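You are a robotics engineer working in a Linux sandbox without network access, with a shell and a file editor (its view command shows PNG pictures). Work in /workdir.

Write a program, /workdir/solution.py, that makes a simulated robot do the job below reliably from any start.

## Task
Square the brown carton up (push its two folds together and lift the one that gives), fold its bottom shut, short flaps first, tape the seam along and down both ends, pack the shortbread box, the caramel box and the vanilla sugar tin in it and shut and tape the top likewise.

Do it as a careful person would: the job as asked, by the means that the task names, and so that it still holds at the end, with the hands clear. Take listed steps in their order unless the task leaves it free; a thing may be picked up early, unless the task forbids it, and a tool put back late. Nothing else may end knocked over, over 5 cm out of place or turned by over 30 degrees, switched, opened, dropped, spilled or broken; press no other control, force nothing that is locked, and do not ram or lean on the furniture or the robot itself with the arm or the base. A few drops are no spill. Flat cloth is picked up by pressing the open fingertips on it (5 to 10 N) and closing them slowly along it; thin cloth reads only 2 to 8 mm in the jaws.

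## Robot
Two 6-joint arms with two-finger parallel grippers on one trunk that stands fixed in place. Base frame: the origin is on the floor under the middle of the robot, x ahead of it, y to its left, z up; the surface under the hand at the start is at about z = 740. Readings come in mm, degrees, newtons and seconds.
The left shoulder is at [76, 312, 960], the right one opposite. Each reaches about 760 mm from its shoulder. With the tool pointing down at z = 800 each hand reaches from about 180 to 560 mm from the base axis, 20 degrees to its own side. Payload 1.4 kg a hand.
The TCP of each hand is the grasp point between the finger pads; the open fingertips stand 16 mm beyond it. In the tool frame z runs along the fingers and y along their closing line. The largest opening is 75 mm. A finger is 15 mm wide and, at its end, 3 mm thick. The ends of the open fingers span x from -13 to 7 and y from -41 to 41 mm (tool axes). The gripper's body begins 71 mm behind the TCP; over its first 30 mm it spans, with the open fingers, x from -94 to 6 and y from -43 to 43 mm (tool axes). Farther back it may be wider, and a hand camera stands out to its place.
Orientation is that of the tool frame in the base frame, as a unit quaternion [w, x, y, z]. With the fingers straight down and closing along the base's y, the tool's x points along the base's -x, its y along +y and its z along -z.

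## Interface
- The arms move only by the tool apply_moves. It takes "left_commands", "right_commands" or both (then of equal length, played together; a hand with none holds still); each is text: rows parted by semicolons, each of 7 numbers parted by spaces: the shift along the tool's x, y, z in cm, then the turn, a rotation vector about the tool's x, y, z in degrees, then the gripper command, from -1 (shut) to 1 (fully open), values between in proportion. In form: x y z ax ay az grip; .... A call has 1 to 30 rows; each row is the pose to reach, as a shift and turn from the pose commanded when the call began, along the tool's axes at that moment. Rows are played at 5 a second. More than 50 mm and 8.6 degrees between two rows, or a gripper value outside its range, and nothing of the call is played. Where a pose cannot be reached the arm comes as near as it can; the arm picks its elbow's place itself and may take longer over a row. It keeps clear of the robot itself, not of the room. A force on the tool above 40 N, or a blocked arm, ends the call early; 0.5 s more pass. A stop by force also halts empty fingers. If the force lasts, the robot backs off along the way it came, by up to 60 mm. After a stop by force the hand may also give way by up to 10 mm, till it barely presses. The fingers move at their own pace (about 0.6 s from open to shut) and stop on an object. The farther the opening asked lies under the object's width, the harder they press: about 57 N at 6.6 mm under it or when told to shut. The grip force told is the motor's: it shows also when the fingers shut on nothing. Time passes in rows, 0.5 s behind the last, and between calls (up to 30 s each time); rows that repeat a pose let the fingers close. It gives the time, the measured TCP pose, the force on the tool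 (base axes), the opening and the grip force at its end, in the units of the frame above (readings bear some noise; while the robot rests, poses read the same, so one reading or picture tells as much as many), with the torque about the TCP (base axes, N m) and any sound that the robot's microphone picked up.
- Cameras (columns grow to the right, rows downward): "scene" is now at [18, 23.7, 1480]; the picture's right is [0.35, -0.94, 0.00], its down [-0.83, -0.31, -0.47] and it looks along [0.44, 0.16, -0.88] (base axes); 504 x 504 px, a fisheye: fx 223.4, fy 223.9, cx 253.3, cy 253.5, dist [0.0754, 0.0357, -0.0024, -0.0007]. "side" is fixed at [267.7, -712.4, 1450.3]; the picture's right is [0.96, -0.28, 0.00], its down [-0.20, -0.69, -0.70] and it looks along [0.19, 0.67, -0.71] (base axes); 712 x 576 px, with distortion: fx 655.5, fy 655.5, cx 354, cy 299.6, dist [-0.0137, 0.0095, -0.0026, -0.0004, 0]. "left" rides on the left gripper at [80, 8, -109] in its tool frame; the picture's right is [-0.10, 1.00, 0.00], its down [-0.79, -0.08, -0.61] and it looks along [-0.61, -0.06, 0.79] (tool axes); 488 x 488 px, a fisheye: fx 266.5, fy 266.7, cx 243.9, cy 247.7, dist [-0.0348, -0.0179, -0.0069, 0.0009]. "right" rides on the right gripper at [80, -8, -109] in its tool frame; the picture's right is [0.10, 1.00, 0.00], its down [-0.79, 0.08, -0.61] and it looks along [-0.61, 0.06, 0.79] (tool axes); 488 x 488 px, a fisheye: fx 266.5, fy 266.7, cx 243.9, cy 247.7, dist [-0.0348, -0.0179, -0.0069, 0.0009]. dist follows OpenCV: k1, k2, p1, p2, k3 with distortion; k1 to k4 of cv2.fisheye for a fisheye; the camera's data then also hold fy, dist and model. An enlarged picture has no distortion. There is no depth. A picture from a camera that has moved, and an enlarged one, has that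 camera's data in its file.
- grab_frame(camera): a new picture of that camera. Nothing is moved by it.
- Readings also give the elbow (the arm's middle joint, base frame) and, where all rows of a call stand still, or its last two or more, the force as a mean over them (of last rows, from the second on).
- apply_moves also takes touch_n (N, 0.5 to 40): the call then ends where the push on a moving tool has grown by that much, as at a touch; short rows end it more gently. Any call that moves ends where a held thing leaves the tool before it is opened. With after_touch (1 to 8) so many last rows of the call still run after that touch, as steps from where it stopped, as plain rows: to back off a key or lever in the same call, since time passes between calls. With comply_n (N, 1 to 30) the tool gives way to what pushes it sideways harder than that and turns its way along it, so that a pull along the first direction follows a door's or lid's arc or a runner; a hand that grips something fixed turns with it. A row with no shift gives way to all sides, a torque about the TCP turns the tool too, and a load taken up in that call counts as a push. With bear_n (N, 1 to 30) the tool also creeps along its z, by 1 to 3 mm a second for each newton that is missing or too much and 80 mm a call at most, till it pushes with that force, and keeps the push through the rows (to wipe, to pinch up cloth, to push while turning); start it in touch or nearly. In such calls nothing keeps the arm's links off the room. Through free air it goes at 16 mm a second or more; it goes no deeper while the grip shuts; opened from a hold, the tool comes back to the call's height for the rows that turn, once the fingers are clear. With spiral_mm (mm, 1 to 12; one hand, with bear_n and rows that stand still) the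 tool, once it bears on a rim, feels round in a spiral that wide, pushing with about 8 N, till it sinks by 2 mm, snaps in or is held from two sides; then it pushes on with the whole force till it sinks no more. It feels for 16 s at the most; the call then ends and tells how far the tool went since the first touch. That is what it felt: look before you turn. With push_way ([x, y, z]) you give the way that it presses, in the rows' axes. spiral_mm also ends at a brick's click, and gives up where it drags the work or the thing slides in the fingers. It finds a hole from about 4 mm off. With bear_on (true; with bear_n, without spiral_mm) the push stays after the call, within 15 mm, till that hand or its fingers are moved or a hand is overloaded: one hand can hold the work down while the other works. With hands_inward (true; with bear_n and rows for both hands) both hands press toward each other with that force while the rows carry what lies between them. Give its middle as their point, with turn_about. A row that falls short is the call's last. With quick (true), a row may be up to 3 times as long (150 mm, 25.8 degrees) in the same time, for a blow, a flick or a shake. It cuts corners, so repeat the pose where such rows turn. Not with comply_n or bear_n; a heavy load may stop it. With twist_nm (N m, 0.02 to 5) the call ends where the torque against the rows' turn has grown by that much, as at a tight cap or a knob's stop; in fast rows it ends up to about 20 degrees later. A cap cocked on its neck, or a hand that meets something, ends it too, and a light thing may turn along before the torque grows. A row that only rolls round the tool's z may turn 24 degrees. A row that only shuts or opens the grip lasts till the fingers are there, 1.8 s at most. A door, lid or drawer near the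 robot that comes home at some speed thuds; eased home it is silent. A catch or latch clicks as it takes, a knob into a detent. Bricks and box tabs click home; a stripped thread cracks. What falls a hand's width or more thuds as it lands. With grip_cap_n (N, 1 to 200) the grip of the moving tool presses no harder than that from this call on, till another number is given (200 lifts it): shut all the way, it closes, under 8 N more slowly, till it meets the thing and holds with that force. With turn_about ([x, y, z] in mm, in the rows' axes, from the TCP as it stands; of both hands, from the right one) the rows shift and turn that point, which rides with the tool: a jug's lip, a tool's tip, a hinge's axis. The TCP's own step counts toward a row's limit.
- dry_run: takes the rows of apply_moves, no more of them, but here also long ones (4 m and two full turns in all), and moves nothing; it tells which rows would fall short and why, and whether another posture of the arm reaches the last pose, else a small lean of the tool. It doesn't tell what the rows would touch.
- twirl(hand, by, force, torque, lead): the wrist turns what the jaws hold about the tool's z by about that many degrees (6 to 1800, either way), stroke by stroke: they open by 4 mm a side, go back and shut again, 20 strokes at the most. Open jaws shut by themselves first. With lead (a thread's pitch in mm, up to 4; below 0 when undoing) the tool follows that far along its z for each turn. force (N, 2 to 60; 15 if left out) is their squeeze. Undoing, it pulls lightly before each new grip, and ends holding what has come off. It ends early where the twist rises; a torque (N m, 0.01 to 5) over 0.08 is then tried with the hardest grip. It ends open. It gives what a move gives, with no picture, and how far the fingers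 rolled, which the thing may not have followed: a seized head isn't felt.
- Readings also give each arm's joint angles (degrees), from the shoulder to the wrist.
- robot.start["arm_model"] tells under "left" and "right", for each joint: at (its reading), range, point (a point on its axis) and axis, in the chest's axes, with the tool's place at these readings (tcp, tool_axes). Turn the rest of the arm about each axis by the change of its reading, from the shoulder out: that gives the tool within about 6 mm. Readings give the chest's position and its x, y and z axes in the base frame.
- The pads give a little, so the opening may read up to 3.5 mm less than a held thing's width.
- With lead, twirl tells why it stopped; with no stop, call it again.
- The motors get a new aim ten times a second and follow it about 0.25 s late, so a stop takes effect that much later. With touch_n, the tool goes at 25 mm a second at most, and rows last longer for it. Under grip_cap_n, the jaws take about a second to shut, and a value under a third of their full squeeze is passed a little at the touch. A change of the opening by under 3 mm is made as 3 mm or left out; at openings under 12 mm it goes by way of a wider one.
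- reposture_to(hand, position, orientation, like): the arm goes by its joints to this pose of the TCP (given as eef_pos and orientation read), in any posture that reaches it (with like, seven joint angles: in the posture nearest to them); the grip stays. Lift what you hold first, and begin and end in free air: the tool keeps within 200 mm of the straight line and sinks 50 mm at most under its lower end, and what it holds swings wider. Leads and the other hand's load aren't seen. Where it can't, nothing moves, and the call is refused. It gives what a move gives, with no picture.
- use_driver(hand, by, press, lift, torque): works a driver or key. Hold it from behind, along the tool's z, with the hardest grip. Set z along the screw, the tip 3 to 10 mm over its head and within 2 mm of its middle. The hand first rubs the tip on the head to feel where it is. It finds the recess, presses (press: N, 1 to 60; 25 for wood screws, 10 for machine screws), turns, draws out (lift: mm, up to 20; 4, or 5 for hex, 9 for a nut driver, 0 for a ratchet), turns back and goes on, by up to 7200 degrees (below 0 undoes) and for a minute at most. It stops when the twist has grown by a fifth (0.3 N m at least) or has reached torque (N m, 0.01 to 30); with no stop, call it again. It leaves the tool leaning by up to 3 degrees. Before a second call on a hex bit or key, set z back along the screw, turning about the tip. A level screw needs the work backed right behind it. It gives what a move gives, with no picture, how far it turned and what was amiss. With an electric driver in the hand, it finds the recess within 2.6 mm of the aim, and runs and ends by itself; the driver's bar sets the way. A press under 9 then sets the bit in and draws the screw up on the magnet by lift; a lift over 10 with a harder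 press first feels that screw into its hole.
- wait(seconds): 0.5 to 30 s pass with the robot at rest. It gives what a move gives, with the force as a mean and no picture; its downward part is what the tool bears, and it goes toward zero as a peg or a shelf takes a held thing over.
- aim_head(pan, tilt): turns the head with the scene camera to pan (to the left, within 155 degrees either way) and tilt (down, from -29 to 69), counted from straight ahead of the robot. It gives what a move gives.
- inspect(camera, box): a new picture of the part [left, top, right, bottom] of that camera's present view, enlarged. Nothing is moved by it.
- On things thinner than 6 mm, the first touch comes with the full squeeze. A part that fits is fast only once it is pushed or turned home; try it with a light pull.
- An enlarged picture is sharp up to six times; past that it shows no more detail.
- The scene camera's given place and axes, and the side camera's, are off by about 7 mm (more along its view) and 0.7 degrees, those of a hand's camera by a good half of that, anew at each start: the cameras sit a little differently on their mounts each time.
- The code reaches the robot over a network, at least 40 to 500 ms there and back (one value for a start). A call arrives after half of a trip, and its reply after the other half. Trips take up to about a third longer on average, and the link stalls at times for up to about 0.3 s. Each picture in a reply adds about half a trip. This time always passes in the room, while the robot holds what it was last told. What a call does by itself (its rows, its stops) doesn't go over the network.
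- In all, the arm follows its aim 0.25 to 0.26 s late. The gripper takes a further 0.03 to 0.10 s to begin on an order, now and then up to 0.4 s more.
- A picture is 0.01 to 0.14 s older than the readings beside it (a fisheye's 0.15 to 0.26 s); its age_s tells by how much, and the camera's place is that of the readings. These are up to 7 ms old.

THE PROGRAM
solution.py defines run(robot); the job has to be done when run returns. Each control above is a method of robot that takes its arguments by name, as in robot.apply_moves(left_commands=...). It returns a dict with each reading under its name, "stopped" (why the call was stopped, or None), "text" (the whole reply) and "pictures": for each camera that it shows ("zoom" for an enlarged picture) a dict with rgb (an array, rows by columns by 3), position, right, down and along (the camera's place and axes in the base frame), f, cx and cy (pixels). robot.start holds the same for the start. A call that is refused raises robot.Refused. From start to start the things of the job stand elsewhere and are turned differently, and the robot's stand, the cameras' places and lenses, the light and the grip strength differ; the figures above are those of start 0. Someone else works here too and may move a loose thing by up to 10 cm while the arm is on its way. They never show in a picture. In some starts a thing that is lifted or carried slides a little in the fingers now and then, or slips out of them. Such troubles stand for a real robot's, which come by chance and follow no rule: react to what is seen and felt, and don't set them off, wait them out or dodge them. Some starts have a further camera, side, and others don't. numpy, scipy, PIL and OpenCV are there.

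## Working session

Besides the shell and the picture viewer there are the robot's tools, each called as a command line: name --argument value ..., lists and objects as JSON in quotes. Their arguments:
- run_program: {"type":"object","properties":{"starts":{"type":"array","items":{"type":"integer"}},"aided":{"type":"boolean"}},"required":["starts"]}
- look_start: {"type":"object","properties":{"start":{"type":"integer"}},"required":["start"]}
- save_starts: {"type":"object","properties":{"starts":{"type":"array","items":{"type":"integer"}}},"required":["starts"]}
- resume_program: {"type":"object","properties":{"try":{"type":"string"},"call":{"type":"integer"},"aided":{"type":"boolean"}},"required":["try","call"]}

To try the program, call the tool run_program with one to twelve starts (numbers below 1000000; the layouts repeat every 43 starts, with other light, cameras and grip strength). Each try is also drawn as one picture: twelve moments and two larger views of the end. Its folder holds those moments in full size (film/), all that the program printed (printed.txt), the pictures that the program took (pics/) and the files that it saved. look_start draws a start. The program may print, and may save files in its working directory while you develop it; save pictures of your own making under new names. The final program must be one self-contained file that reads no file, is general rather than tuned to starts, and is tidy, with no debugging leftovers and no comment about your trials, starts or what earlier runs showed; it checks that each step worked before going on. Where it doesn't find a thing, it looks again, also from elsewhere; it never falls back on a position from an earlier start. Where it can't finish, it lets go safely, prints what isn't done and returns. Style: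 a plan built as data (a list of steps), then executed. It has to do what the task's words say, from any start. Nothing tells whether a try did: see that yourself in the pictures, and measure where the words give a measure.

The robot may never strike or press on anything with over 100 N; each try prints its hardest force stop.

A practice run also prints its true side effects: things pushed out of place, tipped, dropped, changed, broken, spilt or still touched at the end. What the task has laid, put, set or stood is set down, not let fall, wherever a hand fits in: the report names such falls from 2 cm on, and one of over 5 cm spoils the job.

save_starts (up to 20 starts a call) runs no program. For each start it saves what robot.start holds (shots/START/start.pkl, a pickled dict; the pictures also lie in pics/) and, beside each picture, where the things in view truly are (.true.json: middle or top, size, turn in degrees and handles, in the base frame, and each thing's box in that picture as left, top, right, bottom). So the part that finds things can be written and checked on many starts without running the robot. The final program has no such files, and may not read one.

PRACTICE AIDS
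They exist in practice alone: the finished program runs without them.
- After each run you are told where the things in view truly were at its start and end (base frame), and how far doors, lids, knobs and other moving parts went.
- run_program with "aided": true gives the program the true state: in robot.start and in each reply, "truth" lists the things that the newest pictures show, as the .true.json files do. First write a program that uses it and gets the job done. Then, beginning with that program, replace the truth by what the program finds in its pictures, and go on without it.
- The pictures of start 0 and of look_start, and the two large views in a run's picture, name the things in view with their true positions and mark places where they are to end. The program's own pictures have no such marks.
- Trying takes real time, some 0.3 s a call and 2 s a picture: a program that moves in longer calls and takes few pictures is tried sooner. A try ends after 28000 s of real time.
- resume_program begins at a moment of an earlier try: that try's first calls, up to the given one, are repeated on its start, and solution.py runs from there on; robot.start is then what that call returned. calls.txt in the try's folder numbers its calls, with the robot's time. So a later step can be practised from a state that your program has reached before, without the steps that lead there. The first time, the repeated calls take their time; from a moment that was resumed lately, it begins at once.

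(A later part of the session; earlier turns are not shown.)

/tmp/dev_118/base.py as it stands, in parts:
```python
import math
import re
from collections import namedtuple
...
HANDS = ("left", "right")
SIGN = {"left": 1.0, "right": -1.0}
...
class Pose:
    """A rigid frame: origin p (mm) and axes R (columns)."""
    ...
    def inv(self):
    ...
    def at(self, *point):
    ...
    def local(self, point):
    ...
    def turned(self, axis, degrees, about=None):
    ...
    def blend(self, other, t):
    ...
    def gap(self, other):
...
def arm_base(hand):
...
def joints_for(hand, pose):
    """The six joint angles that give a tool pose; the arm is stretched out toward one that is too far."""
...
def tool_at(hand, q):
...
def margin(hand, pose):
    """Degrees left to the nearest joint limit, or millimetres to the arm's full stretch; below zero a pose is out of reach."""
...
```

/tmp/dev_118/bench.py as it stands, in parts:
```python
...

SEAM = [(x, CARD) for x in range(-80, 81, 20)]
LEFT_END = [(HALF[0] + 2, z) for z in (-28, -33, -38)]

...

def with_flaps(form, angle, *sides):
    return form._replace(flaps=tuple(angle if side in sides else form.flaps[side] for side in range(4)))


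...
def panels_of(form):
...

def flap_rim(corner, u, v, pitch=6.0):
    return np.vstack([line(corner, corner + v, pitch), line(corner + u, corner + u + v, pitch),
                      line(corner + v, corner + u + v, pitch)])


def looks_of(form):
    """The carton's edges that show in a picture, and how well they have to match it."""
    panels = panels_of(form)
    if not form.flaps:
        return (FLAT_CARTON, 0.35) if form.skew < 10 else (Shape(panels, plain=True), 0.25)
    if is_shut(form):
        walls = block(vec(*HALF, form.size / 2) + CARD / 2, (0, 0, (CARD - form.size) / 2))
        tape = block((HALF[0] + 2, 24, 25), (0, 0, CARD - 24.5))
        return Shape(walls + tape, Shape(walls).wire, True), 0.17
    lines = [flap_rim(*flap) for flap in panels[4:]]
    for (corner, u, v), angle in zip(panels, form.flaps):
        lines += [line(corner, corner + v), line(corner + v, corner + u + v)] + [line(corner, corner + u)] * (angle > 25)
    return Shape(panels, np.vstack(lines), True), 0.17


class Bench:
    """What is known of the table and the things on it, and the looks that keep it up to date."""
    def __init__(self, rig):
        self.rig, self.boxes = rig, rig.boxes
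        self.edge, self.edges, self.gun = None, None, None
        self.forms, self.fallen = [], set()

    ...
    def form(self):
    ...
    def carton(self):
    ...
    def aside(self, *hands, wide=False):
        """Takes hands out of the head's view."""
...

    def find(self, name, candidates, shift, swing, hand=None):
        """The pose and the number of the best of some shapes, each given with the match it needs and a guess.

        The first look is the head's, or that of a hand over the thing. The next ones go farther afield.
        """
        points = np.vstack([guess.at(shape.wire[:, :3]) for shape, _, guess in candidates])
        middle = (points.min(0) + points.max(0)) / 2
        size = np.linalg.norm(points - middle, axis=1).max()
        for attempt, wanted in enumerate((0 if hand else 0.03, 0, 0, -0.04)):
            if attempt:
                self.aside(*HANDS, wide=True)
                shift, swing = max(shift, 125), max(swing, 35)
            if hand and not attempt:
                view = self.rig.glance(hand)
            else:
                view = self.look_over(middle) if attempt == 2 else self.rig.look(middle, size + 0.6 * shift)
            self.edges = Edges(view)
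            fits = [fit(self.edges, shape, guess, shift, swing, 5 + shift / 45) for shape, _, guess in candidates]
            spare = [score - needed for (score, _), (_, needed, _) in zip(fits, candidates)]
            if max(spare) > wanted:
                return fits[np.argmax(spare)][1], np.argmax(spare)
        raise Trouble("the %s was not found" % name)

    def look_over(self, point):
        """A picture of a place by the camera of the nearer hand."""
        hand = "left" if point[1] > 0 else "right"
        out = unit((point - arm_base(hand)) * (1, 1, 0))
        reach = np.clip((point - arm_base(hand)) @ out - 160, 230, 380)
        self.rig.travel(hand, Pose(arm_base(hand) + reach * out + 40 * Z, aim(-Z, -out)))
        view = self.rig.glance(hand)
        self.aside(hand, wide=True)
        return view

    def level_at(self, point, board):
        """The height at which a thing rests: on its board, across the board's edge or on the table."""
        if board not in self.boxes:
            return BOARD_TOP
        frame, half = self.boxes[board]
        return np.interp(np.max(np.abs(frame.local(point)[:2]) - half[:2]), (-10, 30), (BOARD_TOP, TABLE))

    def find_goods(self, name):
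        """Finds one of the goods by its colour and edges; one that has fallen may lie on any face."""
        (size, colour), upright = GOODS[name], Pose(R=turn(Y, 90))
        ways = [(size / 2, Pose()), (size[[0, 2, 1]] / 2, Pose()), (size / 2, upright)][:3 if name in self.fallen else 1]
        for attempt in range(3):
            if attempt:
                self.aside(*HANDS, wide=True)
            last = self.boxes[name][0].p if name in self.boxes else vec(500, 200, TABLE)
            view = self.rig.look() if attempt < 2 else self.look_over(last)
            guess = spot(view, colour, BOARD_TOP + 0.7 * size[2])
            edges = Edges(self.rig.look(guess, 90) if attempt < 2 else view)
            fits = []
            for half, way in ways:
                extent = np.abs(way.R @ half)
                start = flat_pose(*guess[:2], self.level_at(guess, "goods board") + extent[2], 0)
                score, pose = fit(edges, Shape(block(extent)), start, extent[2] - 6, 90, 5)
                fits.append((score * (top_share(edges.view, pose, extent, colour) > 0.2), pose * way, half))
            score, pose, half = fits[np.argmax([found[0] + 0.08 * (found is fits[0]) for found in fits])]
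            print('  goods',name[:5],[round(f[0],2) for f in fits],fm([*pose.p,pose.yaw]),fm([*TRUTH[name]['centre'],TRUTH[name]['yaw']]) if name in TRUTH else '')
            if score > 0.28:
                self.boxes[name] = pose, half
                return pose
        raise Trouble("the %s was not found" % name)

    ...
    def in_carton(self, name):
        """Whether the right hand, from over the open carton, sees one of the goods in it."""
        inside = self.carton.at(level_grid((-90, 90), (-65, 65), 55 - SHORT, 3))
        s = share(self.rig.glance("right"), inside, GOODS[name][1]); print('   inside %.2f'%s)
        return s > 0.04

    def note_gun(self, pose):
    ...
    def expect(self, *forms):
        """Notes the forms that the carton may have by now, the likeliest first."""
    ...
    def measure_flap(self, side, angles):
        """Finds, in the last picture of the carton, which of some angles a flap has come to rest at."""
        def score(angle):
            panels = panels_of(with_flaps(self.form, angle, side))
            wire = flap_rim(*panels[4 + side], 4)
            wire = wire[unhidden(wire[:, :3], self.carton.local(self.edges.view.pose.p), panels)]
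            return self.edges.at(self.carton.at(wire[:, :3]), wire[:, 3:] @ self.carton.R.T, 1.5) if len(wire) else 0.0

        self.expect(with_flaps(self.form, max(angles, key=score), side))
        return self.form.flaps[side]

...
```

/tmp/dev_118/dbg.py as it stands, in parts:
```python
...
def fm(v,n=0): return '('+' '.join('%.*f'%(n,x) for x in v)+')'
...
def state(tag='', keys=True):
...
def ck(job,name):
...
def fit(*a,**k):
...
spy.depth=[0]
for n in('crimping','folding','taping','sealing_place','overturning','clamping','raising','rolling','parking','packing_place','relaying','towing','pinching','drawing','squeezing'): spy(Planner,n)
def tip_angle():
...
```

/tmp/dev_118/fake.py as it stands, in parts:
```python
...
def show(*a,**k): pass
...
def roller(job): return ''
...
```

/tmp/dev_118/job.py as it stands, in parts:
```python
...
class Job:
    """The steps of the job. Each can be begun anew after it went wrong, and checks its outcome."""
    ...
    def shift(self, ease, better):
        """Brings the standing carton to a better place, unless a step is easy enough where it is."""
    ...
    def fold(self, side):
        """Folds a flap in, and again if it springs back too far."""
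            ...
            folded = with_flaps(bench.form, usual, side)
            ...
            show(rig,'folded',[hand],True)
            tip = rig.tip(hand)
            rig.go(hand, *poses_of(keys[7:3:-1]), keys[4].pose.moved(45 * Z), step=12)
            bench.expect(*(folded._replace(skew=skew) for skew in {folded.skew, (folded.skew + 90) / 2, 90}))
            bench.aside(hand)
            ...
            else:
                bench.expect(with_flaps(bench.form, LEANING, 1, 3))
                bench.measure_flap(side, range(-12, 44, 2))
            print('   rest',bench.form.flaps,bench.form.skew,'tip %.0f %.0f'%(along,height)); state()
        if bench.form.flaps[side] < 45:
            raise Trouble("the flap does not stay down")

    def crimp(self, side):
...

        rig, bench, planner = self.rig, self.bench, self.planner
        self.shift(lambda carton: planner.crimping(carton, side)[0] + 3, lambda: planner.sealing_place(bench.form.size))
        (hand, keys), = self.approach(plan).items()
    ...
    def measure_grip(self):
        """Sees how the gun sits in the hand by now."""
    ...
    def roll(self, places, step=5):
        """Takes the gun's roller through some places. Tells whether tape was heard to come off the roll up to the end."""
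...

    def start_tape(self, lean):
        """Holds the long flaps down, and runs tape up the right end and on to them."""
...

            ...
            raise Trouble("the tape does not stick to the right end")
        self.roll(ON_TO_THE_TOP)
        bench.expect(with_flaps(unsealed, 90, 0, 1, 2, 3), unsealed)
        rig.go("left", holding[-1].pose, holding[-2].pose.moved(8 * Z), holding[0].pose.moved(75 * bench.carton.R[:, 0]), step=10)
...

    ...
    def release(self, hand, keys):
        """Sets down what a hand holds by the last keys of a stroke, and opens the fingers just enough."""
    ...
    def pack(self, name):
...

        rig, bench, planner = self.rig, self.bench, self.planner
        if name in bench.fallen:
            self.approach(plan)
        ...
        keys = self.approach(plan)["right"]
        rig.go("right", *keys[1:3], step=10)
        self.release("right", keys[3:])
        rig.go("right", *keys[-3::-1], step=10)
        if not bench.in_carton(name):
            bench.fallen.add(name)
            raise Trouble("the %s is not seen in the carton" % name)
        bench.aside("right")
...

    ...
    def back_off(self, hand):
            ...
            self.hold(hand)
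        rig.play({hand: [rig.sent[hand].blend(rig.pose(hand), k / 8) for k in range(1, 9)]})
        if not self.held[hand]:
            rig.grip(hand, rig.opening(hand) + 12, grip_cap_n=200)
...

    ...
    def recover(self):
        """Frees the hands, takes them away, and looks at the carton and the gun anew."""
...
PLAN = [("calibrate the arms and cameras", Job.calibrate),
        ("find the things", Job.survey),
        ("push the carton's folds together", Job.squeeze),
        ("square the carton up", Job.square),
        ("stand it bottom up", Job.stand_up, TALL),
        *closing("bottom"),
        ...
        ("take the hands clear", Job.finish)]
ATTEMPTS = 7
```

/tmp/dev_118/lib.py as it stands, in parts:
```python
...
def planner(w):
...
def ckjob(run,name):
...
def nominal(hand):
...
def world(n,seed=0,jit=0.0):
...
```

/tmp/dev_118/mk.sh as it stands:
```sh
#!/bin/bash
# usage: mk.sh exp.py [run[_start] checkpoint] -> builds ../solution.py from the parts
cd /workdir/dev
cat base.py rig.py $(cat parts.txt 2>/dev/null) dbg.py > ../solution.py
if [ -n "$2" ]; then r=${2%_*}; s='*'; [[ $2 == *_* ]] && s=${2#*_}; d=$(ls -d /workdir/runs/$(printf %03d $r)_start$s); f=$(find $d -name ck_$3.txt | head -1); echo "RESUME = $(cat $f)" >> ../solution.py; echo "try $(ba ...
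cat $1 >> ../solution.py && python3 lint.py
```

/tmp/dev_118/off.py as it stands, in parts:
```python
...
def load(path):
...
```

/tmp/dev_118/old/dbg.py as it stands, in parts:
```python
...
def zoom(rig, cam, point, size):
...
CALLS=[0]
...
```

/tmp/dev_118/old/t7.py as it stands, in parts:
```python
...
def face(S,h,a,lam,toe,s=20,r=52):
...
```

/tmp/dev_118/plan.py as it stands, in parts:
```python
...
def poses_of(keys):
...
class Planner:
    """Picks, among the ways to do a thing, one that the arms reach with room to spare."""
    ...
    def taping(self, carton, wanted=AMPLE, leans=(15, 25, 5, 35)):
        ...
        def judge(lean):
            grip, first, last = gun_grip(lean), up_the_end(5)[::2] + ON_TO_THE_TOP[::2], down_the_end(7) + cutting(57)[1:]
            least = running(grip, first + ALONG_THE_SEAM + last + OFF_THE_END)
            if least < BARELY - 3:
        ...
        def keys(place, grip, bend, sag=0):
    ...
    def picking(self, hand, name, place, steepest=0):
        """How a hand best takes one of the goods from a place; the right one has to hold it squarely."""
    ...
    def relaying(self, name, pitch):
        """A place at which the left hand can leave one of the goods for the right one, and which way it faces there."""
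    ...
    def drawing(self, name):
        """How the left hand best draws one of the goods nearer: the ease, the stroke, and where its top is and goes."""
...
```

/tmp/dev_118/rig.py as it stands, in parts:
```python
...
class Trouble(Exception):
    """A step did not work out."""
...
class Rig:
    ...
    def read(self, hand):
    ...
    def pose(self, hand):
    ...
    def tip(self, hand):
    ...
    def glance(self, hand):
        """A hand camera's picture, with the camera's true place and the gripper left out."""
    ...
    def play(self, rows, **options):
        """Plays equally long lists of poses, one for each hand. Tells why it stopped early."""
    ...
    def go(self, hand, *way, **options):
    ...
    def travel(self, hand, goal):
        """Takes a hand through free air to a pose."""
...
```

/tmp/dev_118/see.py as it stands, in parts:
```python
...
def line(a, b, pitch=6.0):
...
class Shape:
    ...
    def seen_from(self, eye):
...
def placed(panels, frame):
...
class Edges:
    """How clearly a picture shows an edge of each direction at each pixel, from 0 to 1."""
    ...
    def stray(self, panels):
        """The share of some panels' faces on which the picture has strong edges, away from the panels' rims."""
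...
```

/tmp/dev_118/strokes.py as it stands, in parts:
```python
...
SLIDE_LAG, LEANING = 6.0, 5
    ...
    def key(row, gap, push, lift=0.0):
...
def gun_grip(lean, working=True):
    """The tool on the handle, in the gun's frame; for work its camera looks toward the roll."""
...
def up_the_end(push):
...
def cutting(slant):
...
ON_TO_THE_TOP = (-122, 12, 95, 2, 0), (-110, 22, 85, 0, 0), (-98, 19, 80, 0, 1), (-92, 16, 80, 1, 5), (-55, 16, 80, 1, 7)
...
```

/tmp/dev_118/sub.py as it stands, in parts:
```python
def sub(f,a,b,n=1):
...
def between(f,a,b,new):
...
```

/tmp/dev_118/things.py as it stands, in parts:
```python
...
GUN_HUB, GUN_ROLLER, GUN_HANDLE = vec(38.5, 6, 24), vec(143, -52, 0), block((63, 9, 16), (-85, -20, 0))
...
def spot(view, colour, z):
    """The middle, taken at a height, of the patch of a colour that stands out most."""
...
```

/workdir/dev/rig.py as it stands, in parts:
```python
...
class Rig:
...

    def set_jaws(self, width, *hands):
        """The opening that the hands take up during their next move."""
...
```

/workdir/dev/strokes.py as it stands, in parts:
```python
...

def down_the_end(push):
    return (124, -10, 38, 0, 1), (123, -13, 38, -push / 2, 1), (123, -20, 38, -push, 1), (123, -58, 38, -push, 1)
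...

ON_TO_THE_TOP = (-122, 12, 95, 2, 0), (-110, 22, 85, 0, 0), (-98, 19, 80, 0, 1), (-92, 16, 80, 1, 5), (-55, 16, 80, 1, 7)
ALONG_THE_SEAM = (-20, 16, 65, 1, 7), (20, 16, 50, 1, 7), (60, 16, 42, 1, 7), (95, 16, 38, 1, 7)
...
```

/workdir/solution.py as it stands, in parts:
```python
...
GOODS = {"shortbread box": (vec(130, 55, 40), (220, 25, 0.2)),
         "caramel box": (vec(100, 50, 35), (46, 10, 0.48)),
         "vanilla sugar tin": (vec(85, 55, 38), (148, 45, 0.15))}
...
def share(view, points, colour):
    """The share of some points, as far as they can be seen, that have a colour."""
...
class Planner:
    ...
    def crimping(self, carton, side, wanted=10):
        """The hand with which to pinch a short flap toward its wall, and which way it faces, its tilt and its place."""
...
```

```bash
cd /workdir/dev; cat base.py | sed -n 60,316p; cat things.py
```

```text
    return np.array([x, cross(z, x), z]).T


DOWN, FORWARD = aim(-Z, -X), aim(X, -Z)


class Pose:
    """A rigid frame: origin p (mm) and axes R (columns)."""

    def __init__(self, p=(0, 0, 0), R=np.eye(3)):
        self.p, self.R = np.array(p, float), np.array(R, float)

    def __mul__(self, other):
        return Pose(self.p + self.R @ other.p, self.R @ other.R)

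    def inv(self):
        return Pose(-self.R.T @ self.p, self.R.T)

    def at(self, *point):
        return np.asarray(point[0] if len(point) == 1 else point, float) @ self.R.T + self.p

    def local(self, point):
        return (np.asarray(point, float) - self.p) @ self.R

    def moved(self, shift):
        return Pose(self.p + shift, self.R)

    def along(self, *shift):
        return Pose(self.at(*shift), self.R)

    def turned(self, axis, degrees, about=None):
        about = self.p if about is None else np.asarray(about, float)
        R = turn(axis, degrees)
        return Pose(about + R @ (self.p - about), R @ self.R)

    def blend(self, other, t):
        return Pose(self.p + t * (other.p - self.p), from_rotvec(t * rotvec(other.R @ self.R.T)) @ self.R)

    def gap(self, other):
        return np.linalg.norm(other.p - self.p), np.linalg.norm(rotvec(other.R @ self.R.T))

    @property
    def yaw(self):
        return math.degrees(math.atan2(self.R[1, 0], self.R[0, 0]))

    def __repr__(self):
        return "[%.1f %.1f %.1f | x %.2f %.2f %.2f | z %.2f %.2f %.2f]" % (*self.p, *self.R[:, 0], *self.R[:, 2])


def flat_pose(x, y, z, yaw):
    return Pose((x, y, z), turn(Z, yaw))


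# ---------------------------------------------------------------- arm model

UPPER_ARM, FOREARM, WRIST, HAND, TCP_OFFSET = 264.0, (245.0, 60.0), 74.0, 166.3, 44.0
TIP = 16.0
STIFFNESS = vec(80, 80, 80, 10, 10, 10)
LEAD, SIDEWAYS_LEAD = 100.0, 135.0
JOINT_RANGE = np.array([[-148, 173], [-88, 118], [2, 175], [-88, 88], [2, 178], [-118, 118]], float)


def arm_base(hand):
    return vec(60.0, 300.0 * SIGN[hand], 960.0)


def joints_for(hand, pose):
    """The six joint angles that give a tool pose; the arm is stretched out toward one that is too far."""
    x, z = pose.R[:, 0], pose.R[:, 2]
    wrist = pose.p - TCP_OFFSET * x - HAND * z - arm_base(hand)
    heading = math.atan2(wrist[1], wrist[0])
    out = vec(math.cos(heading), math.sin(heading), 0)
    side = cross(Z, out)
    pitch = math.atan2(-z[2], z @ out)
    r = wrist @ out - WRIST * math.cos(pitch) - 20.0
    h = wrist[2] + WRIST * math.sin(pitch)
    lower = math.hypot(*FOREARM)
    cosine = np.clip((r * r + h * h - UPPER_ARM ** 2 - lower ** 2) / (2 * UPPER_ARM * lower), -1, 1)
    bend = math.acos(cosine)
    q2 = math.atan2(r, h) - math.atan2(lower * math.sin(bend), UPPER_ARM + lower * cosine)
    q3 = bend + math.atan2(FOREARM[1], FOREARM[0])
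    q4 = pitch - (q2 + q3 - math.pi / 2)
    q5 = math.asin(np.clip(z @ side, -1, 1))
    level_x = -out * math.sin(pitch) - Z * math.cos(pitch)
    q6 = math.atan2(cross(level_x, x) @ z, level_x @ x)
    s = SIGN[hand]
    q = np.degrees([-s * heading, q2, q3, q4, math.pi / 2 + s * q5, -s * q6])
    q[3] = wrap(q[3])
    return q


def arm_chain(hand, q):
    """A point on each joint's axis, these axes, and the tool's pose."""
    s = SIGN[hand]
    R = turn(Z, -s * q[0])
    pitch_axis = R[:, 1]
    shoulder = arm_base(hand) + R @ vec(20, 0, 0)
    R = R @ turn(Y, q[1])
    elbow = shoulder + R @ vec(0, 0, UPPER_ARM)
    R = R @ turn(Y, q[2] - 90)
    wrist = elbow + R @ vec(FOREARM[0], 0, FOREARM[1])
    R = R @ turn(Y, q[3])
    swivel, swivel_axis = wrist + R @ vec(WRIST, 0, 0), s * R[:, 2]
    R = R @ turn(Z, s * (q[4] - 90)) @ turn(X, -s * q[5])
    return (np.array([arm_base(hand), shoulder, elbow, wrist, swivel, swivel]),
            np.array([-s * Z, pitch_axis, pitch_axis, pitch_axis, swivel_axis, -s * R[:, 0]]),
            Pose(swivel + R @ vec(HAND, 0, -TCP_OFFSET), R @ FORWARD))


def tool_at(hand, q):
    return arm_chain(hand, q)[2]


def torques(hand, q, force, point):
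    """The joint torques (N m) with which a point of the tool exerts a force."""
    points, axes, _ = arm_chain(hand, q)
    return np.cross(axes, point - points) @ force / 1000


def pressing(hand, pose, force, point, lead=LEAD):
    """The command under which the soft arm rests at a pose while a point of it exerts a force.

    The command leads the tool by a limited way only, or the arm would count as blocked.
    """
    q = joints_for(hand, pose)
    give = np.degrees(torques(hand, q, force, point) / STIFFNESS)
    return tool_at(hand, q + give * lead / max(lead, pose.gap(tool_at(hand, q + give))[0]))


def margin(hand, pose):
    """Degrees left to the nearest joint limit, or millimetres to the arm's full stretch; below zero a pose is out of reach."""
    q = joints_for(hand, pose)
    return min(np.min(q - JOINT_RANGE[:, 0]), np.min(JOINT_RANGE[:, 1] - q), 2 * UPPER_ARM * (1 - cos(q[2] / 2 - 7)) - 1)


# ---------------------------------------------------------------- room taken by the arms

TABLE = 740.0
STAND = Pose((0, 0, 790)), vec(172, 407, 107)


def hand_balls(opening):
    """Balls (x, y, z, radius) in the tool frame that cover the gripper and its camera, from the tips on."""
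    finger = np.array([(0, 2, 11, 6), (-2, 4, 0, 8), (-8, 7, -14, 13), (-20, 10, -32, 18), (-5, 12, -50, 14),
                       (-40, 12, -48, 18), (-75, 12, -62, 20)]) + vec(0, opening / 2, 0, 0)
    half = np.vstack([finger, [(x, 25, -88, 20) for x in (-12, -44, -76)]])
    return np.vstack([np.hstack([half, half * vec(1, -1, 1, 1)]).reshape(-1, 4),
                      [(-44, 0, -120, 38), (-44, 0, -166, 40), (15, 0, -125, 16), (45, 0, -128, 16), (80, 0, -120, 27)]])


def arm_balls(hand, q, balls):
    """Centres and radii of the balls that cover the whole arm, for many postures at once."""
    q = np.radians(np.atleast_2d(q))
    s = SIGN[hand]

    def about(axis, angles):
        return Rotation.from_rotvec(angles[:, None] * axis).as_matrix()

    R = about(Z, -s * q[:, 0])
    shoulder = arm_base(hand) + R @ vec(20, 0, 0)
    R = R @ about(Y, q[:, 1])
    elbow = shoulder + R @ vec(0, 0, UPPER_ARM)
    R = R @ about(Y, q[:, 2] - math.pi / 2)
    knuckle, wrist = (elbow + R @ vec(along, 0, FOREARM[1]) for along in (40, FOREARM[0]))
    R = R @ about(Y, q[:, 3])
    swivel, motor = (wrist + R @ vec(WRIST, 0, up) for up in (0, 62))
    R = R @ about(Z, s * (q[:, 4] - math.pi / 2)) @ about(X, -s * q[:, 5])
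    on_tool = vec(HAND, 0, -TCP_OFFSET) + balls[:, :3] @ FORWARD.T
    spans = (shoulder + 14 * Z, elbow, 4), (knuckle, wrist, 6), (swivel, motor, 2)
    links = [np.linspace(a, b, n, axis=1) for a, b, n in spans]
    centres = np.concatenate([swivel[:, None] + on_tool @ R.transpose(0, 2, 1), *links], axis=1)
    return centres, np.r_[balls[:, 3], np.full(12, 44.0)]


def box_distance(points, frame, half):
    x, y, z = q = np.abs(frame.R.T @ (points.reshape(-1, 3) - frame.p).T) - half[:, None]
    outside = np.sqrt((np.maximum(q, 0) ** 2).sum(0))
    return (outside + np.minimum(np.maximum(np.maximum(x, y), z), 0)).reshape(points.shape[:-1])


def panel_distance(points, corner, u, v):
    a, b = (np.clip((points - corner) @ side / (side @ side), 0, 1)[..., None] for side in (u, v))
    return np.linalg.norm(points - corner - a * u - b * v, axis=-1)


def clearance(arm, boxes=(), other_arm=None):
    """The least distance from an arm to the table, the robot's stand, the boxes and the other arm."""
    centres, radii = arm
    near = np.minimum(centres[..., 2] - TABLE, np.hypot(centres[..., 0], centres[..., 1]) - 45.0)
    for frame, half in (STAND, *boxes):
        near = np.minimum(near, box_distance(centres, frame, half))
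    if other_arm is not None:
        apart = cdist(other_arm[0][0], centres.reshape(-1, 3)) - other_arm[1][:, None]
        near = np.minimum(near, apart.min(0).reshape(near.shape))
    return (near - radii).min(-1)


# ---------------------------------------------------------------- cameras

class View:
    """A picture with its camera: projects points and casts rays."""

    def __init__(self, data):
        self.rgb = data["rgb"]
        self.pose = Pose(data["position"], np.column_stack([data["right"], data["down"], data["along"]]))
        self.f = vec(data["f"], data.get("fy", data["f"]))
        self.c = vec(data["cx"], data["cy"])
        self.k = np.array(data["dist"], float) if data.get("model") == "fisheye" else None
        self.clear = np.ones(self.rgb.shape[:2], np.uint8)

    def hide(self, centres, radii):
        """Notes the parts of the picture that balls cover."""
        depths = self.pose.local(centres)[:, 2]
        for (u, v), radius, depth in zip(self.project(centres), radii, depths):
            if depth > radius + 20:
                cv2.circle(self.clear, (int(u), int(v)), int(self.f[0] * (radius + 2) / depth), 0, -1)

    def bent(self, angle):
        a2 = angle * angle
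        return angle * (1 + a2 * (self.k[0] + a2 * (self.k[1] + a2 * (self.k[2] + a2 * self.k[3]))))

    def project(self, points):
        q = self.pose.local(points)
        if self.k is None:
            return q[..., :2] / np.maximum(q[..., 2:], 1e-6) * self.f + self.c
        r = np.maximum(np.linalg.norm(q[..., :2], axis=-1, keepdims=True), 1e-9)
        return q[..., :2] / r * self.bent(np.minimum(np.arctan2(r, q[..., 2:]), 1.5)) * self.f + self.c

    def rays(self, pixels):
        d = (np.asarray(pixels, float) - self.c) / self.f
        if self.k is None:
            q = np.concatenate([d, np.ones(d.shape[:-1] + (1,))], -1)
            q /= np.linalg.norm(q, axis=-1, keepdims=True)
        else:
            r = np.maximum(np.linalg.norm(d, axis=-1, keepdims=True), 1e-9)
            table = np.linspace(0, 1.5, 300)
            angle = np.interp(r, self.bent(table), table)
            q = np.concatenate([d / r * np.sin(angle), np.cos(angle)], -1)
        return q @ self.pose.R.T

    def on_level(self, pixels, z):
        d = self.rays(pixels)
        return self.pose.p + d * ((z - self.pose.p[2]) / d[..., 2:])

    def shows(self, points):
        uv = self.project(points)
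        return np.all((uv > 2) & (uv < vec(*self.rgb.shape[1::-1]) - 3), axis=-1)

    def sample(self, points, image=None):
        uv = self.project(points).astype(np.float32)
        image = self.rgb if image is None else image
        return cv2.remap(image, uv[..., 0], uv[..., 1], cv2.INTER_LINEAR, borderMode=cv2.BORDER_REPLICATE)


def level_grid(xs, ys, z, pitch):
    x, y = np.meshgrid(np.arange(*xs, pitch), np.arange(*ys, pitch), indexing="ij")
    return np.stack([x, y, np.full(x.shape, z)], -1)


# ---------------------------------------------------------------- the things

BOARD_TOP = TABLE + 9.0
GOODS = {"shortbread box": (vec(130, 55, 40), (220, 25, 0.2)),
         "caramel box": (vec(100, 50, 35), (46, 10, 0.48)),
         "vanilla sugar tin": (vec(85, 55, 38), (148, 45, 0.15))}
PACKING = {"shortbread box": (16, 35), "caramel box": (3, -37), "vanilla sugar tin": (12, None)}
GOODS_WEIGHT, GOODS_SQUEEZE = 1.2, 28
RED = (342, 28, 0.36)
GOODS_BOARD, GUN_BOARD = vec(165, 300, 9), vec(350, 190, 9)
LEAFLET_WIDTH, LEAFLET_HEIGHT = 424.0, 305.0
FLAT_CARTON = Shape(wire=np.vstack(
    [line((x, a, 10), (x, b, 10)) for x in (-126, 126) for a, b in ((-260, -40), (-36, 111))]
    + [line((-126, y, 5), (126, y, 5)) for y in (-260, 111)]
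    + [line((x, y, 10), (x + 75, y, 10), 4) for x in (-126, 51) for y in (-40, -36)]))
GUN_LEVEL = 29.0
GUN_HUB, GUN_ROLLER, GUN_HANDLE = vec(38.5, 6, 24), vec(143, -52, 0), block((63, 9, 16), (-85, -20, 0))
GUN_ROLL = np.vstack([ring(GUN_HUB, 37.5), ring(GUN_HUB, 54)])
GUN = Shape(GUN_HANDLE, np.vstack([GUN_ROLL, ring(GUN_ROLLER + 27 * Z, 11, 2), Shape(GUN_HANDLE).wire[::2]]))


def coloured(rgb, colour):
    """Which pixels have a colour, given as its hue, the hue's tolerance and the least saturation."""
    hue, saturation, value = cv2.split(cv2.cvtColor(rgb.astype(np.float32) / 255, cv2.COLOR_RGB2HSV))
    return (np.abs(wrap(hue - colour[0])) < colour[1]) & (saturation > colour[2]) & (value > 0.12)


def share(view, points, colour):
    """The share of some points, as far as they can be seen, that have a colour."""
    seen = view.shows(points) & (view.sample(points, view.clear) > 0)
    return (coloured(view.sample(points), colour) & seen).sum() / max(seen.sum(), 0.3 * seen.size)


def top_share(view, pose, half, colour):
    return share(view, pose.at(level_grid((-half[0], half[0]), (-half[1], half[1]), half[2], 3)), colour)


def spot(view, colour, z):
    """The middle, taken at a height, of the patch of a colour that stands out most."""
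    points = level_grid((200, 750), (-780, 520), z, 3.0)
    mask = (coloured(view.sample(points), colour) & view.shows(points)).astype(np.float32)
    patches = cv2.GaussianBlur(mask, (0, 0), 3)
    peak = (cv2.GaussianBlur(mask, (0, 0), 6) - 1.5 * cv2.GaussianBlur(mask, (0, 0), 25)).argmax()
    labels = ndimage.label(patches >= min(0.35, patches.flat[peak]))[0]
    return points[labels == labels.flat[peak]].mean(0)


def table_edge(view):
    """How near to the robot the table's top is seen to reach."""
    points = level_grid((160, 350), (-500, 300), TABLE, 2.0)
    shade = ndimage.gaussian_filter(np.log(view.sample(points)[..., 0] + 10.0), (1, 6))
    rise = np.percentile(shade[6:] - shade[:-6], 30, axis=1)
    return points[np.nonzero(rise > min(0.12, 0.6 * rise.max()))[0].max(), 0, 0] + 2.0


def find_leaflet(edges):
    def sheet(lean):
        return Shape([(vec(0, -LEAFLET_WIDTH / 2, 0), LEAFLET_WIDTH * Y, turn(Y, lean) @ Z * LEAFLET_HEIGHT)])

    return max((fit(edges, sheet(lean), flat_pose(650, -150, TABLE + 2, 0), 200, 25, 12) + (lean,)
                for lean in range(24, 42, 3)), key=lambda result: result[0])


def true_grip(edges, tool, grip):
    """The grip that the hand has on the gun, which may have slid along its handle and turned between the pads."""
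    def gun(slide, dip, swing):
        return tool * grip.inv() * Pose(slide * X).turned(Y, dip, grip.p).turned(Z, swing, grip.p)

    best = np.zeros(3)
    for step, reach in ((3.0, 6), (1.0, 3), (0.4, 2)):
        rows = best + step * vec(1, 0.8, 0.6) * list(product(range(-reach, reach + 1), repeat=3))
        poses = [gun(*row) for row in rows]
        scores = edges.at(np.array([pose.at(GUN_ROLL[:, :3]) for pose in poses]),
                          np.array([GUN_ROLL[:, 3:] @ pose.R.T for pose in poses]), 0.6 * step)
        best = rows[scores.argmax()]
    return scores.max(), gun(*best).inv() * tool
```

```bash
cd /workdir/dev; cat > ed.py <<'EOF'
from sub import *
sub('rig.py','''    def set_jaws(self''','''    def relax(self, hand):
        """Takes the force off a hand where it is: the joints' aims go back to where the joints have got to."""
        aimed, reached = (joints_for(hand, pose) for pose in (self.sent[hand], self.pose(hand)))
        self.go(hand, *(tool_at(hand, q) for q in np.linspace(aimed, reached, 9)[1:]), step=30, swing=8)

    def set_jaws(self''')
sub('job.py','''            tip = rig.tip(hand)
            rig.go(hand, *poses_of(keys[7:3:-1]), keys[4].pose.moved(45 * Z), step=12)
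''','''            tip, lag = rig.tip(hand), (rig.pose(hand).p - keys[-1].pose.p) * (long, long, 0)
            if long:
                rig.relax(hand)
            rig.go(hand, *(key.pose.moved(lag) for key in keys[7:3:-1]), keys[4].pose.moved(lag + 45 * Z), step=12)
''')
sub('job.py','''            else:
                bench.expect(with_flaps(bench.form, LEANING, 1, 3))
                bench.measure_flap(side, range(-12, 44, 2))
''','''            elif bench.measure_flap(side, range(-12, 50, 2)) < 25:
                bench.expect(with_flaps(bench.form, LEANING, 1, 3))
''')
sub('job.py',"print('   rest',bench.form.flaps,bench.form.skew,'tip %.0f %.0f'%(along,height)); state()","print('   rest',bench.form.flaps,bench.form.skew,'tip %.0f %.0f'%(along,height),fm(lag)); state()")
sub('job.py',"        rig.play({hand: [rig.sent[hand].blend(rig.pose(hand), k / 8) for k in range(1, 9)]})\n","        rig.relax(hand)\n")
sub('job.py','''        self.roll(ON_TO_THE_TOP)
''','''        self.turn_on_to_the_top()
''')
sub('job.py','''    def start_tape(self''','''    def turn_on_to_the_top(self):
        """Takes the roller from the right end over its edge, and higher if it catches there."""
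        def progress():
            return self.bench.carton.local(self.rig.pose("right").at(self.held["right"][1].local(GUN_ROLLER)))[0]

        self.measure_grip()
        wall = progress()
        for lift in (0, 10, 20):
            self.roll(round_the_edge(lift)[lift > 0:])
            if progress() > wall + 8:
                break
            self.measure_grip()
        self.roll(ON_TO_THE_TOP)

    def start_tape(self''')
sub('strokes.py','''ON_TO_THE_TOP = (-122, 12, 95, 2, 0), (-110, 22, 85, 0, 0), (-98, 19, 80, 0, 1), (-92''','''ON_TO_THE_TOP = (-92''')
sub('strokes.py','''def down_the_end(push)''','''def round_the_edge(lift):
    return (-122, 12, 95, 2, 0), (-110, 22 + lift, 85, 0, 0), (-98, 19 + lift, 80, 0, 1)


def down_the_end(push)''')
sub('plan.py','''            grip, first, last = gun_grip(lean), up_the_end(5)[::2] + ON_TO_THE_TOP[::2], down_the_end(7) + cutting(57)[1:]
''','''            grip, last = gun_grip(lean), down_the_end(7) + cutting(57)[1:]
            first = up_the_end(5)[::2] + round_the_edge(0)[::2] + ON_TO_THE_TOP[1:]
''')
sub('job.py','''        rig.go("right", *keys[1:3], step=10)
        self.release("right", keys[3:])
''','''        rig.go("right", *keys[1:3], step=10)
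        bench.fallen.add(name)
        self.release("right", keys[3:])
''')
sub('job.py','''            bench.fallen.add(name)
            raise Trouble("the %s is not seen in the carton" % name)''','''            raise Trouble("the %s is not seen in the carton" % name)''')
sub('job.py','bench.fallen','bench.unseen',0); sub('bench.py','self.fallen','self.unseen',0)
sub('bench.py','"""Finds one of the goods by its colour and edges; one that has fallen may lie on any face."""','"""Finds one of the goods by its colour and edges; one that has left the hand unseen may lie on any face."""')
between('bench.py','    def find(self, name','    def level_at','''    def find(self, name, candidates, shift, swing, hand=None):
        """The pose and the number of the best of some shapes, each given with the match it needs and a guess.

        The first look is the head's, or that of a hand over the thing. The next ones go ever farther afield,
        and what they turn up is looked at closely; away from the guess it has to match better.
        """
        def match(view, moved, shift, swing):
            edges = Edges(view)
            fits = [fit(edges, shape, moved * guess, shift, swing, 5 + shift / 45) for shape, _, guess in candidates]
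            spare = [score - needed for (score, _), (_, needed, _) in zip(fits, candidates)]
            return Match(max(spare), fits[np.argmax(spare)][1], np.argmax(spare), edges)

        def look(moved, shift):
            return self.rig.look(moved.at(middle), size + 0.6 * shift)

        def hints():
            yield match(look(Pose(), 125), Pose(), max(shift, 125), max(swing, 35))
            for y in (-70, -330, 190):
                there = Pose((400 - middle[0], y - middle[1], 0))
                view = look(there, 200)
                yield max((match(view, there.turned(Z, yaw, there.at(middle)), 160, 25) for yaw in (0, -45, 45)), key=spare_of)
            yield match(self.look_over(middle), Pose(), 125, 35)

        def verified(hint):
            guess = candidates[hint.number][2]
            moved = hint.pose * guess.inv()
            close = match(look(moved, 20), moved, 15, 8)
            return close._replace(spare=close.spare - 0.03 * np.any(np.array(guess.gap(close.pose)) > (shift + 15, swing + 8)))

        points = np.vstack([guess.at(shape.wire[:, :3]) for shape, _, guess in candidates])
        middle, spare_of = (points.min(0) + points.max(0)) / 2, attrgetter("spare")
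        size = np.linalg.norm(points - middle, axis=1).max()
        best = match(self.rig.glance(hand) if hand else look(Pose(), shift), Pose(), shift, swing)
        if best.spare < (0 if hand else 0.03):
            self.aside(*HANDS, wide=True)
            best = match(look(Pose(), shift), Pose(), shift, swing)
            for number, hint in enumerate(hints()):
                best = max(best, verified(hint), key=spare_of)
                if best.spare > (0.02 if number else 0):
                    break
        if best.spare < -0.04:
            raise Trouble("the %s was not found" % name)
        self.edges = best.edges
        return best.pose, best.number

    def look_over(self, point):
        """A picture of a place by the camera of the nearer hand."""
        hand = "left" if point[1] > 0 else "right"
        x, y, _ = point - arm_base(hand)
        heading = np.clip(-SIGN[hand] * math.degrees(math.atan2(y, x)), -60, 40)
        self.rig.travel(hand, tool_at(hand, (heading, *LOOKOUT_POSTURE)))
        view = self.rig.glance(hand)
        self.aside(hand, wide=True)
        return view

''')
sub('bench.py','''
SEAM = [''','''LOOKOUT_POSTURE = (-12, 108, 82, 90, 0)

SEAM = [''')
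sub('bench.py','''

def with_flaps(''','''Match = namedtuple("Match", "spare pose number edges")
Match.__doc__ = "By how much one of some shapes beats the match it needs, its pose and number, and the picture's edges."


def with_flaps(''')
sub('base.py','import math\n','import math\n')
between('bench.py','            panels = panels_of(with_flaps(self.form, angle, side))','        self.expect(with_flaps(self.form, max(','''            form = with_flaps(self.form, angle, side)
            wire = looks_of(form)[0].seen_from(self.carton.local(self.edges.view.pose.p))
            match = self.edges.at(self.carton.at(wire[:, :3]), wire[:, 3:] @ self.carton.R.T, 1.5)
            return (match - 0.2) * len(wire) / 300 - 3 * self.edges.stray(placed(panels_of(form), self.carton))

''')
between('bench.py','def flap_rim(','def looks_of','''def flap_rim(corner, u, v):
    return np.vstack([line(corner, corner + v), line(corner + u, corner + u + v), line(corner + v, corner + u + v)])


''')
sub('dbg.py',"'pinching','drawing','squeezing'","'pinching','squeezing'")
EOF
python3 ed.py; head -22 base.py; cat > t2.py <<'EOF'
from lib import *
for q in ((-12,108,82),(-20,112,85),(-5,100,82),(-25,120,82)):
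    P=tool_at('right',(0,*q,90,0)); C=P*nominal('right'); d=C.R[:,2]
    print(q,P,'margin %.0f'%margin('right',P),'cam',np.round(C.p),'hits',np.round(C.p+d*(800-C.p[2])/d[2]))
for run,step,side,true,said,R in pickle.load(open('/tmp/fl.pkl','rb')):
    s=(R[:,2]-0.2)*R[:,5]/300-3*R[:,3]; a=R[s.argmax(),0]
    if abs(a-true)>9: print(run,step,side,true,said,a)
EOF
python3 t2.py
```

```text
import math
import re
from collections import namedtuple
from itertools import chain, islice, product

import cv2
import numpy as np
from scipy import ndimage, optimize
from scipy.spatial.distance import cdist
from scipy.spatial.transform import Rotation

X, Y, Z = np.eye(3)
HANDS = ("left", "right")
SIGN = {"left": 1.0, "right": -1.0}


# ---------------------------------------------------------------- geometry

def vec(*v):
    return np.array(v, float)


(-12, 108, 82) [239.5 -300.0 1010.6 | x -1.00 0.00 -0.03 | z 0.03 0.00 -1.00] margin 6 cam [ 155. -308. 1117.] hits [ 418. -283.  800.]
(-20, 112, 85) [205.3 -300.0 1017.2 | x -1.00 0.00 -0.05 | z 0.05 0.00 -1.00] margin 3 cam [ 119. -308. 1122.] hits [ 395. -283.  800.]
(-5, 100, 82) [274.9 -300.0 1019.1 | x -1.00 0.00 -0.05 | z 0.05 0.00 -1.00] margin 6 cam [ 189. -308. 1124.] hits [ 467. -282.  800.]
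(-25, 120, 82) [186.4 -300.0 995.4 | x -1.00 0.00 -0.05 | z 0.05 0.00 -1.00] margin 6 cam [ 100. -308. 1100.] hits [ 358. -284.  800.]
115_start45 7 0 110 109 20.0
116_start95 5 0 72 86 84.0
118_start28 17 0 68 82 80.0
118_start54 7 0 104 106 28.0
119_start25 6 2 65 92 36.0
```

```bash
cd /workdir/dev; cat > ed.py <<'EOF'
from sub import *
sub('base.py','from itertools import chain, islice, product\n','from itertools import chain, islice, product\nfrom operator import attrgetter\n')
sub('bench.py','(-12, 108, 82, 90, 0)','(-12, 100, 83, 90, 0)')
sub('job.py','''        self.shift(lambda carton: planner.crimping(carton, side)[0] + 3''','''        if self.attempt > 1:
            bench.measure_flap(side, range(-12, 100, 3))
            self.fold(side)
        self.shift(lambda carton: planner.crimping(carton, side)[0] + 3''')
sub('job.py','ATTEMPTS = 7','ENDING = [("let go", Job.recover), *PLAN[-2:]]\nATTEMPTS = 7')
sub('bench.py','''        s = share(self.rig.glance("right"), inside, GOODS[name][1]); print('   inside %.2f'%s)
        return s > 0.04
''','''        return share(self.rig.glance("right"), inside, GOODS[name][1]) > 0.04
''')
EOF
python3 ed.py
cat > mkfinal.py <<'EOF'
import re,subprocess,sys
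parts=['base.py','rig.py']+open('parts.txt').read().split()
src=''.join(open(f).read() for f in parts)
src=''.join(l for l in src.splitlines(True) if not re.match(r"\s*(print|show|state)\(",l))
src=open('head.txt').read()+src+open('final.py').read()
for w in ('TRUTH','fm(','show(','state(','roller('):
    for l in src.splitlines():
        if w in l: print('LEFT',l)
open(sys.argv[1] if len(sys.argv)>1 else '../solution.py','w').write(src)
EOF
head -3 base.py; cat > head.txt <<'EOF'
"""Squares a flat carton up, folds and tapes its bottom, packs three goods in it, and folds and tapes its top.

The job is the list PLAN at the end of this file. Lengths are in mm, angles in degrees and forces in N.
"""
EOF
python3 mkfinal.py /tmp/final.py; grep -n "print" /tmp/final.py; python3 -m pyflakes /tmp/final.py 2>&1 | head
cat > t2.py <<'EOF'
from lib import *
job=ckjob('119_start19','12') if glob.glob('/workdir/runs/119_start19/**/ck_12.txt',recursive=True) else ckjob('119_start19','11')
fs=sorted(glob.glob('/workdir/runs/119_start19/pics/*zoom.png'),key=lambda f:int(os.path.basename(f).split('_')[0])); print(fs[-3:])
v=load(fs[-1]); v.pose=job.rig.head_fix*v.pose
class R:
    boxes={}
    def look(s,p=None,r=None): print('look',np.round(p),round(r)); return v
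    def travel(s,h,p): print('travel',h,p,margin(h,p))
    def glance(s,h): return v
b=Bench(R()); f=job.bench.form; print(f); b.expect(with_flaps(f,90,0,1,2,3),f); t=time.time()
try: print(b.find('carton',[(*looks_of(f),f.pose) for f in b.forms],60,25))
except Trouble as e: print(e)
print(time.time()-t)
EOF
python3 t2.py; (NP=1 timeout 100 python3 fake.py 0.01 1 3 > /tmp/f3.txt 2>&1; cat /tmp/f3.txt | cut -c1-300)
```

```text
import math
import re
from collections import namedtuple
2634:            print("Trying to %s: %s" % (what, trouble))
2644:            print("Not done:", "; ".join(what for what, *_ in PLAN[number:]))
2646:    print("The carton is packed and taped.")
python3.13: No module named pyflakes
['/workdir/runs/119_start19/pics/701_zoom.png', '/workdir/runs/119_start19/pics/708_zoom.png', '/workdir/runs/119_start19/pics/709_zoom.png']
Form(pose=[472.2 -174.8 916.5 | x -0.84 0.55 0.00 | z 0.00 0.00 1.00], size=176.5, skew=90, flaps=(90, 90, 90, 90))
look [ 472. -175.  830.] 199
travel left [200.0 560.0 1000.0 | x -0.50 -0.87 0.00 | z 0.00 0.00 -1.00] 6.006340563370259
travel right [200.0 -560.0 1000.0 | x -0.50 0.87 0.00 | z 0.00 0.00 -1.00] 6.006340563370259
look [ 472. -175.  830.] 199
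look [ 472. -175.  830.] 238
look [344. -76. 830.] 175
look [400. -70. 830.] 283
look [ 309. -129.  830.] 175
look [ 400. -330.  830.] 283
look [ 572. -344.  830.] 175
look [400. 190. 830.] 283
look [443. 208. 830.] 175
([443.4 207.7 916.5 | x -0.75 0.66 0.00 | z 0.00 0.00 1.00], np.int64(0))
13.258682012557983
3 motion 1099 s; cpu 2:1 3:0 4:2 5:0 6:0 7:0 8:0 9:1 10:1 11:1 12:4s 13:4 14:1 15:1 16:1 17:0 18:1 19:0 20:0 21:1 22:0 23:1 24:0 25:0
```

```bash
cd /workdir/dev; cat > e.py <<'EOF'


def carry_out(job, what, step, *arguments):
    import time,traceback
    number=[s[0] for s in PLAN+ENDING].index(what)
    for job.attempt in range(ATTEMPTS):
        print('== %d %s [%d] call %d t %.0f cpu %.0f'%(number,what,job.attempt,CALLS[0],job.rig.now['clock'],time.process_time()))
        try:
            if job.attempt:
                job.recover()
            step(job, *arguments)
        except Exception as trouble:
            print("TROUBLE",repr(trouble),'@',[f.name for f in traceback.extract_tb(trouble.__traceback__)][1:])
        else:
            e=job.bench.edges; ck(job,str(number+1)); job.bench.edges=e
            return True
    return False
EOF
sed -n '/^def run/,$p' final.py >> e.py; ./mk.sh e.py; rm -rf /tmp/dev_120; cp -r /workdir/dev /tmp/dev_120; ls -ld --time-style=+%H:%M /workdir/runs/11[4-9]* | awk '{print $6,$7}'; for r in 118_start28 118_start54 119_start25; do tail -1 /workdir/runs/$r/calls.txt; ls /workdir/runs/$r/pics/*.png | wc -l; grep "^==" /workdir/runs/$r/printed.txt | tail -1; done
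(NP=1 python3 fake.py 0.0 3 $(seq 0 30) > /tmp/f3.txt 2>&1 &)
```

```text
built
03:09 /workdir/runs/114_start2
03:19 /workdir/runs/114_start3
03:19 /workdir/runs/114_start8
03:24 /workdir/runs/114_start9
04:26 /workdir/runs/115_start10
04:32 /workdir/runs/115_start17
04:50 /workdir/runs/115_start45
04:15 /workdir/runs/115_start52
05:17 /workdir/runs/116_start11
05:38 /workdir/runs/116_start12
05:40 /workdir/runs/116_start18
05:39 /workdir/runs/116_start95
06:49 /workdir/runs/118_start15
06:47 /workdir/runs/118_start22
06:50 /workdir/runs/118_start28
06:53 /workdir/runs/118_start54
07:51 /workdir/runs/119_start19
07:29 /workdir/runs/119_start22
07:34 /workdir/runs/119_start25
07:22 /workdir/runs/119_start26
568 1648.9 s inspect
131
== 25 take the hands clear [0] call 568 t 1649 cpu 156
658 1844.8 s inspect
161
== 25 take the hands clear [0] call 658 t 1844 cpu 126
395 1114.0 s inspect
109
== 14 pack the shortbread box [6] call 387 t 1100 cpu 107
```

```bash
cd /workdir/runs; ls | cut -d_ -f1 | uniq -c | awk '$1>4'; for r in $(ls | cut -d_ -f1 | uniq -c | awk '$1>4{print $2}' | tail -2); do for d in ${r}_*; do echo $d $(stat -c '%w | %y' $d | sed 's/\.[0-9]* +0000//g') $(tail -1 $d/calls.txt); done; done
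```

```text
     12 054
054_start0 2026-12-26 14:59:40 | 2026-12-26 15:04:51 82 128.5 s aim_head
054_start1 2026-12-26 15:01:14 | 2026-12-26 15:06:00 82 153.0 s aim_head
054_start13 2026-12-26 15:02:21 | 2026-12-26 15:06:34 82 146.6 s aim_head
054_start14 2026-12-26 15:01:05 | 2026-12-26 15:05:40 82 136.5 s aim_head
054_start16 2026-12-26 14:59:38 | 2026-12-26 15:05:06 82 132.0 s aim_head
054_start19 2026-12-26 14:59:43 | 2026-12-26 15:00:46 9 12.8 s inspect
054_start2 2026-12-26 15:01:19 | 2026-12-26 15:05:54 82 134.8 s aim_head
054_start4 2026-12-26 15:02:30 | 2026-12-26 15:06:07 78 115.5 s aim_head
054_start5 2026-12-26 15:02:27 | 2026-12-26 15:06:37 82 135.7 s aim_head
054_start6 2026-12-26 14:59:40 | 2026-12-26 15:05:36 82 155.5 s aim_head
054_start7 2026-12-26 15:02:30 | 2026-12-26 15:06:27 82 131.4 s aim_head
054_start9 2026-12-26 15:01:15 | 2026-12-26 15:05:41 82 129.4 s aim_head
```

```bash
cd /workdir/dev; cat > t2.py <<'EOF'
from lib import *
job=ckjob('119_start25','14'); bench=job.bench; pl=Planner(bench); name='shortbread box'
print(bench.carton,bench.edge,{k:np.round([*v[0].p[:2],v[0].yaw]) for k,v in bench.boxes.items()})
for i in range(3):
    place,half=bench.boxes[name]
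    for steepest in (60,45,30):
        t=time.time(); ease,how=pl.picking('left',name,place,steepest); further,spot=pl.relaying(name,how[1]); print(np.round(place.p),steepest,'%.0f'%ease,how,'%.0f'%further,spot,'%.1f'%(time.time()-t))
        if min(ease,further)>=0: break
    else:
        e,_,t,g=pl.drawing(name); print('draw',e); bench.boxes[name]=place.moved(g.p-t.p),half; continue
    break
print('right',pl.picking('right',name,spot[0]))
w=world(30,2,1.0); print(w['edge'],{k:np.round([*v[0].p[:2],v[0].yaw]) for k,v in w['boxes'].items()})
EOF
python3 t2.py
```

```text
[416.0 -242.7 844.0 | x 0.17 0.99 0.00 | z 0.00 0.00 1.00] 300.0 {'leaflet': array([ 819., -263.,    2.]), 'shortbread box': array([627., 171., -63.]), 'caramel box': array([533., 121., -59.]), 'vanilla sugar tin': array([436.,  82., -54.]), 'goods board': array([530., 119., -59.]), 'gun board': array([ 510., -559.,    3.]), 'carton': array([ 421., -244.,   80.]), 'gun': array([ 499., -571.,   28.])}
[627. 171. 769.] 60 15 (-1, -45, 0, 0) -10 ([475.0 -75.0 760.0 | x 1.00 0.00 0.00 | z 0.00 0.00 1.00], -1) 0.5
[627. 171. 769.] 45 15 (-1, -45, 0, 0) -10 ([475.0 -75.0 760.0 | x 1.00 0.00 0.00 | z 0.00 0.00 1.00], -1) 0.5
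[627. 171. 769.] 30 15 (-1, -30, 7, 0) -6 ([475.0 -75.0 760.0 | x 1.00 0.00 0.00 | z 0.00 0.00 1.00], -1) 0.5
draw 15.0
[578. 182. 769.] 60 14 (-1, -15, 0, 0) -4 ([460.0 -75.0 760.0 | x 1.00 0.00 0.00 | z 0.00 0.00 1.00], -1) 0.5
[578. 182. 769.] 45 14 (-1, -15, 0, 0) -4 ([460.0 -75.0 760.0 | x 1.00 0.00 0.00 | z 0.00 0.00 1.00], -1) 0.5
[578. 182. 769.] 30 14 (-1, -15, 0, 0) -4 ([460.0 -75.0 760.0 | x 1.00 0.00 0.00 | z 0.00 0.00 1.00], -1) 0.5
draw 15.0
[529. 193. 769.] 60 13 (-1, 0, 0, 0) 13 ([370.0 0.0 760.0 | x -0.50 0.87 0.00 | z 0.00 0.00 1.00], 1) 0.1
right (np.float64(12.85798720931372), (1,))
338.0 {'leaflet': array([ 800., -114.,   -7.]), 'shortbread box': array([552., 157.,  15.]), 'caramel box': array([523., 258.,  19.]), 'vanilla sugar tin': array([502., 362.,  24.]), 'goods board': array([523., 258.,  19.]), 'gun board': array([ 526., -556.,   -3.])}
```

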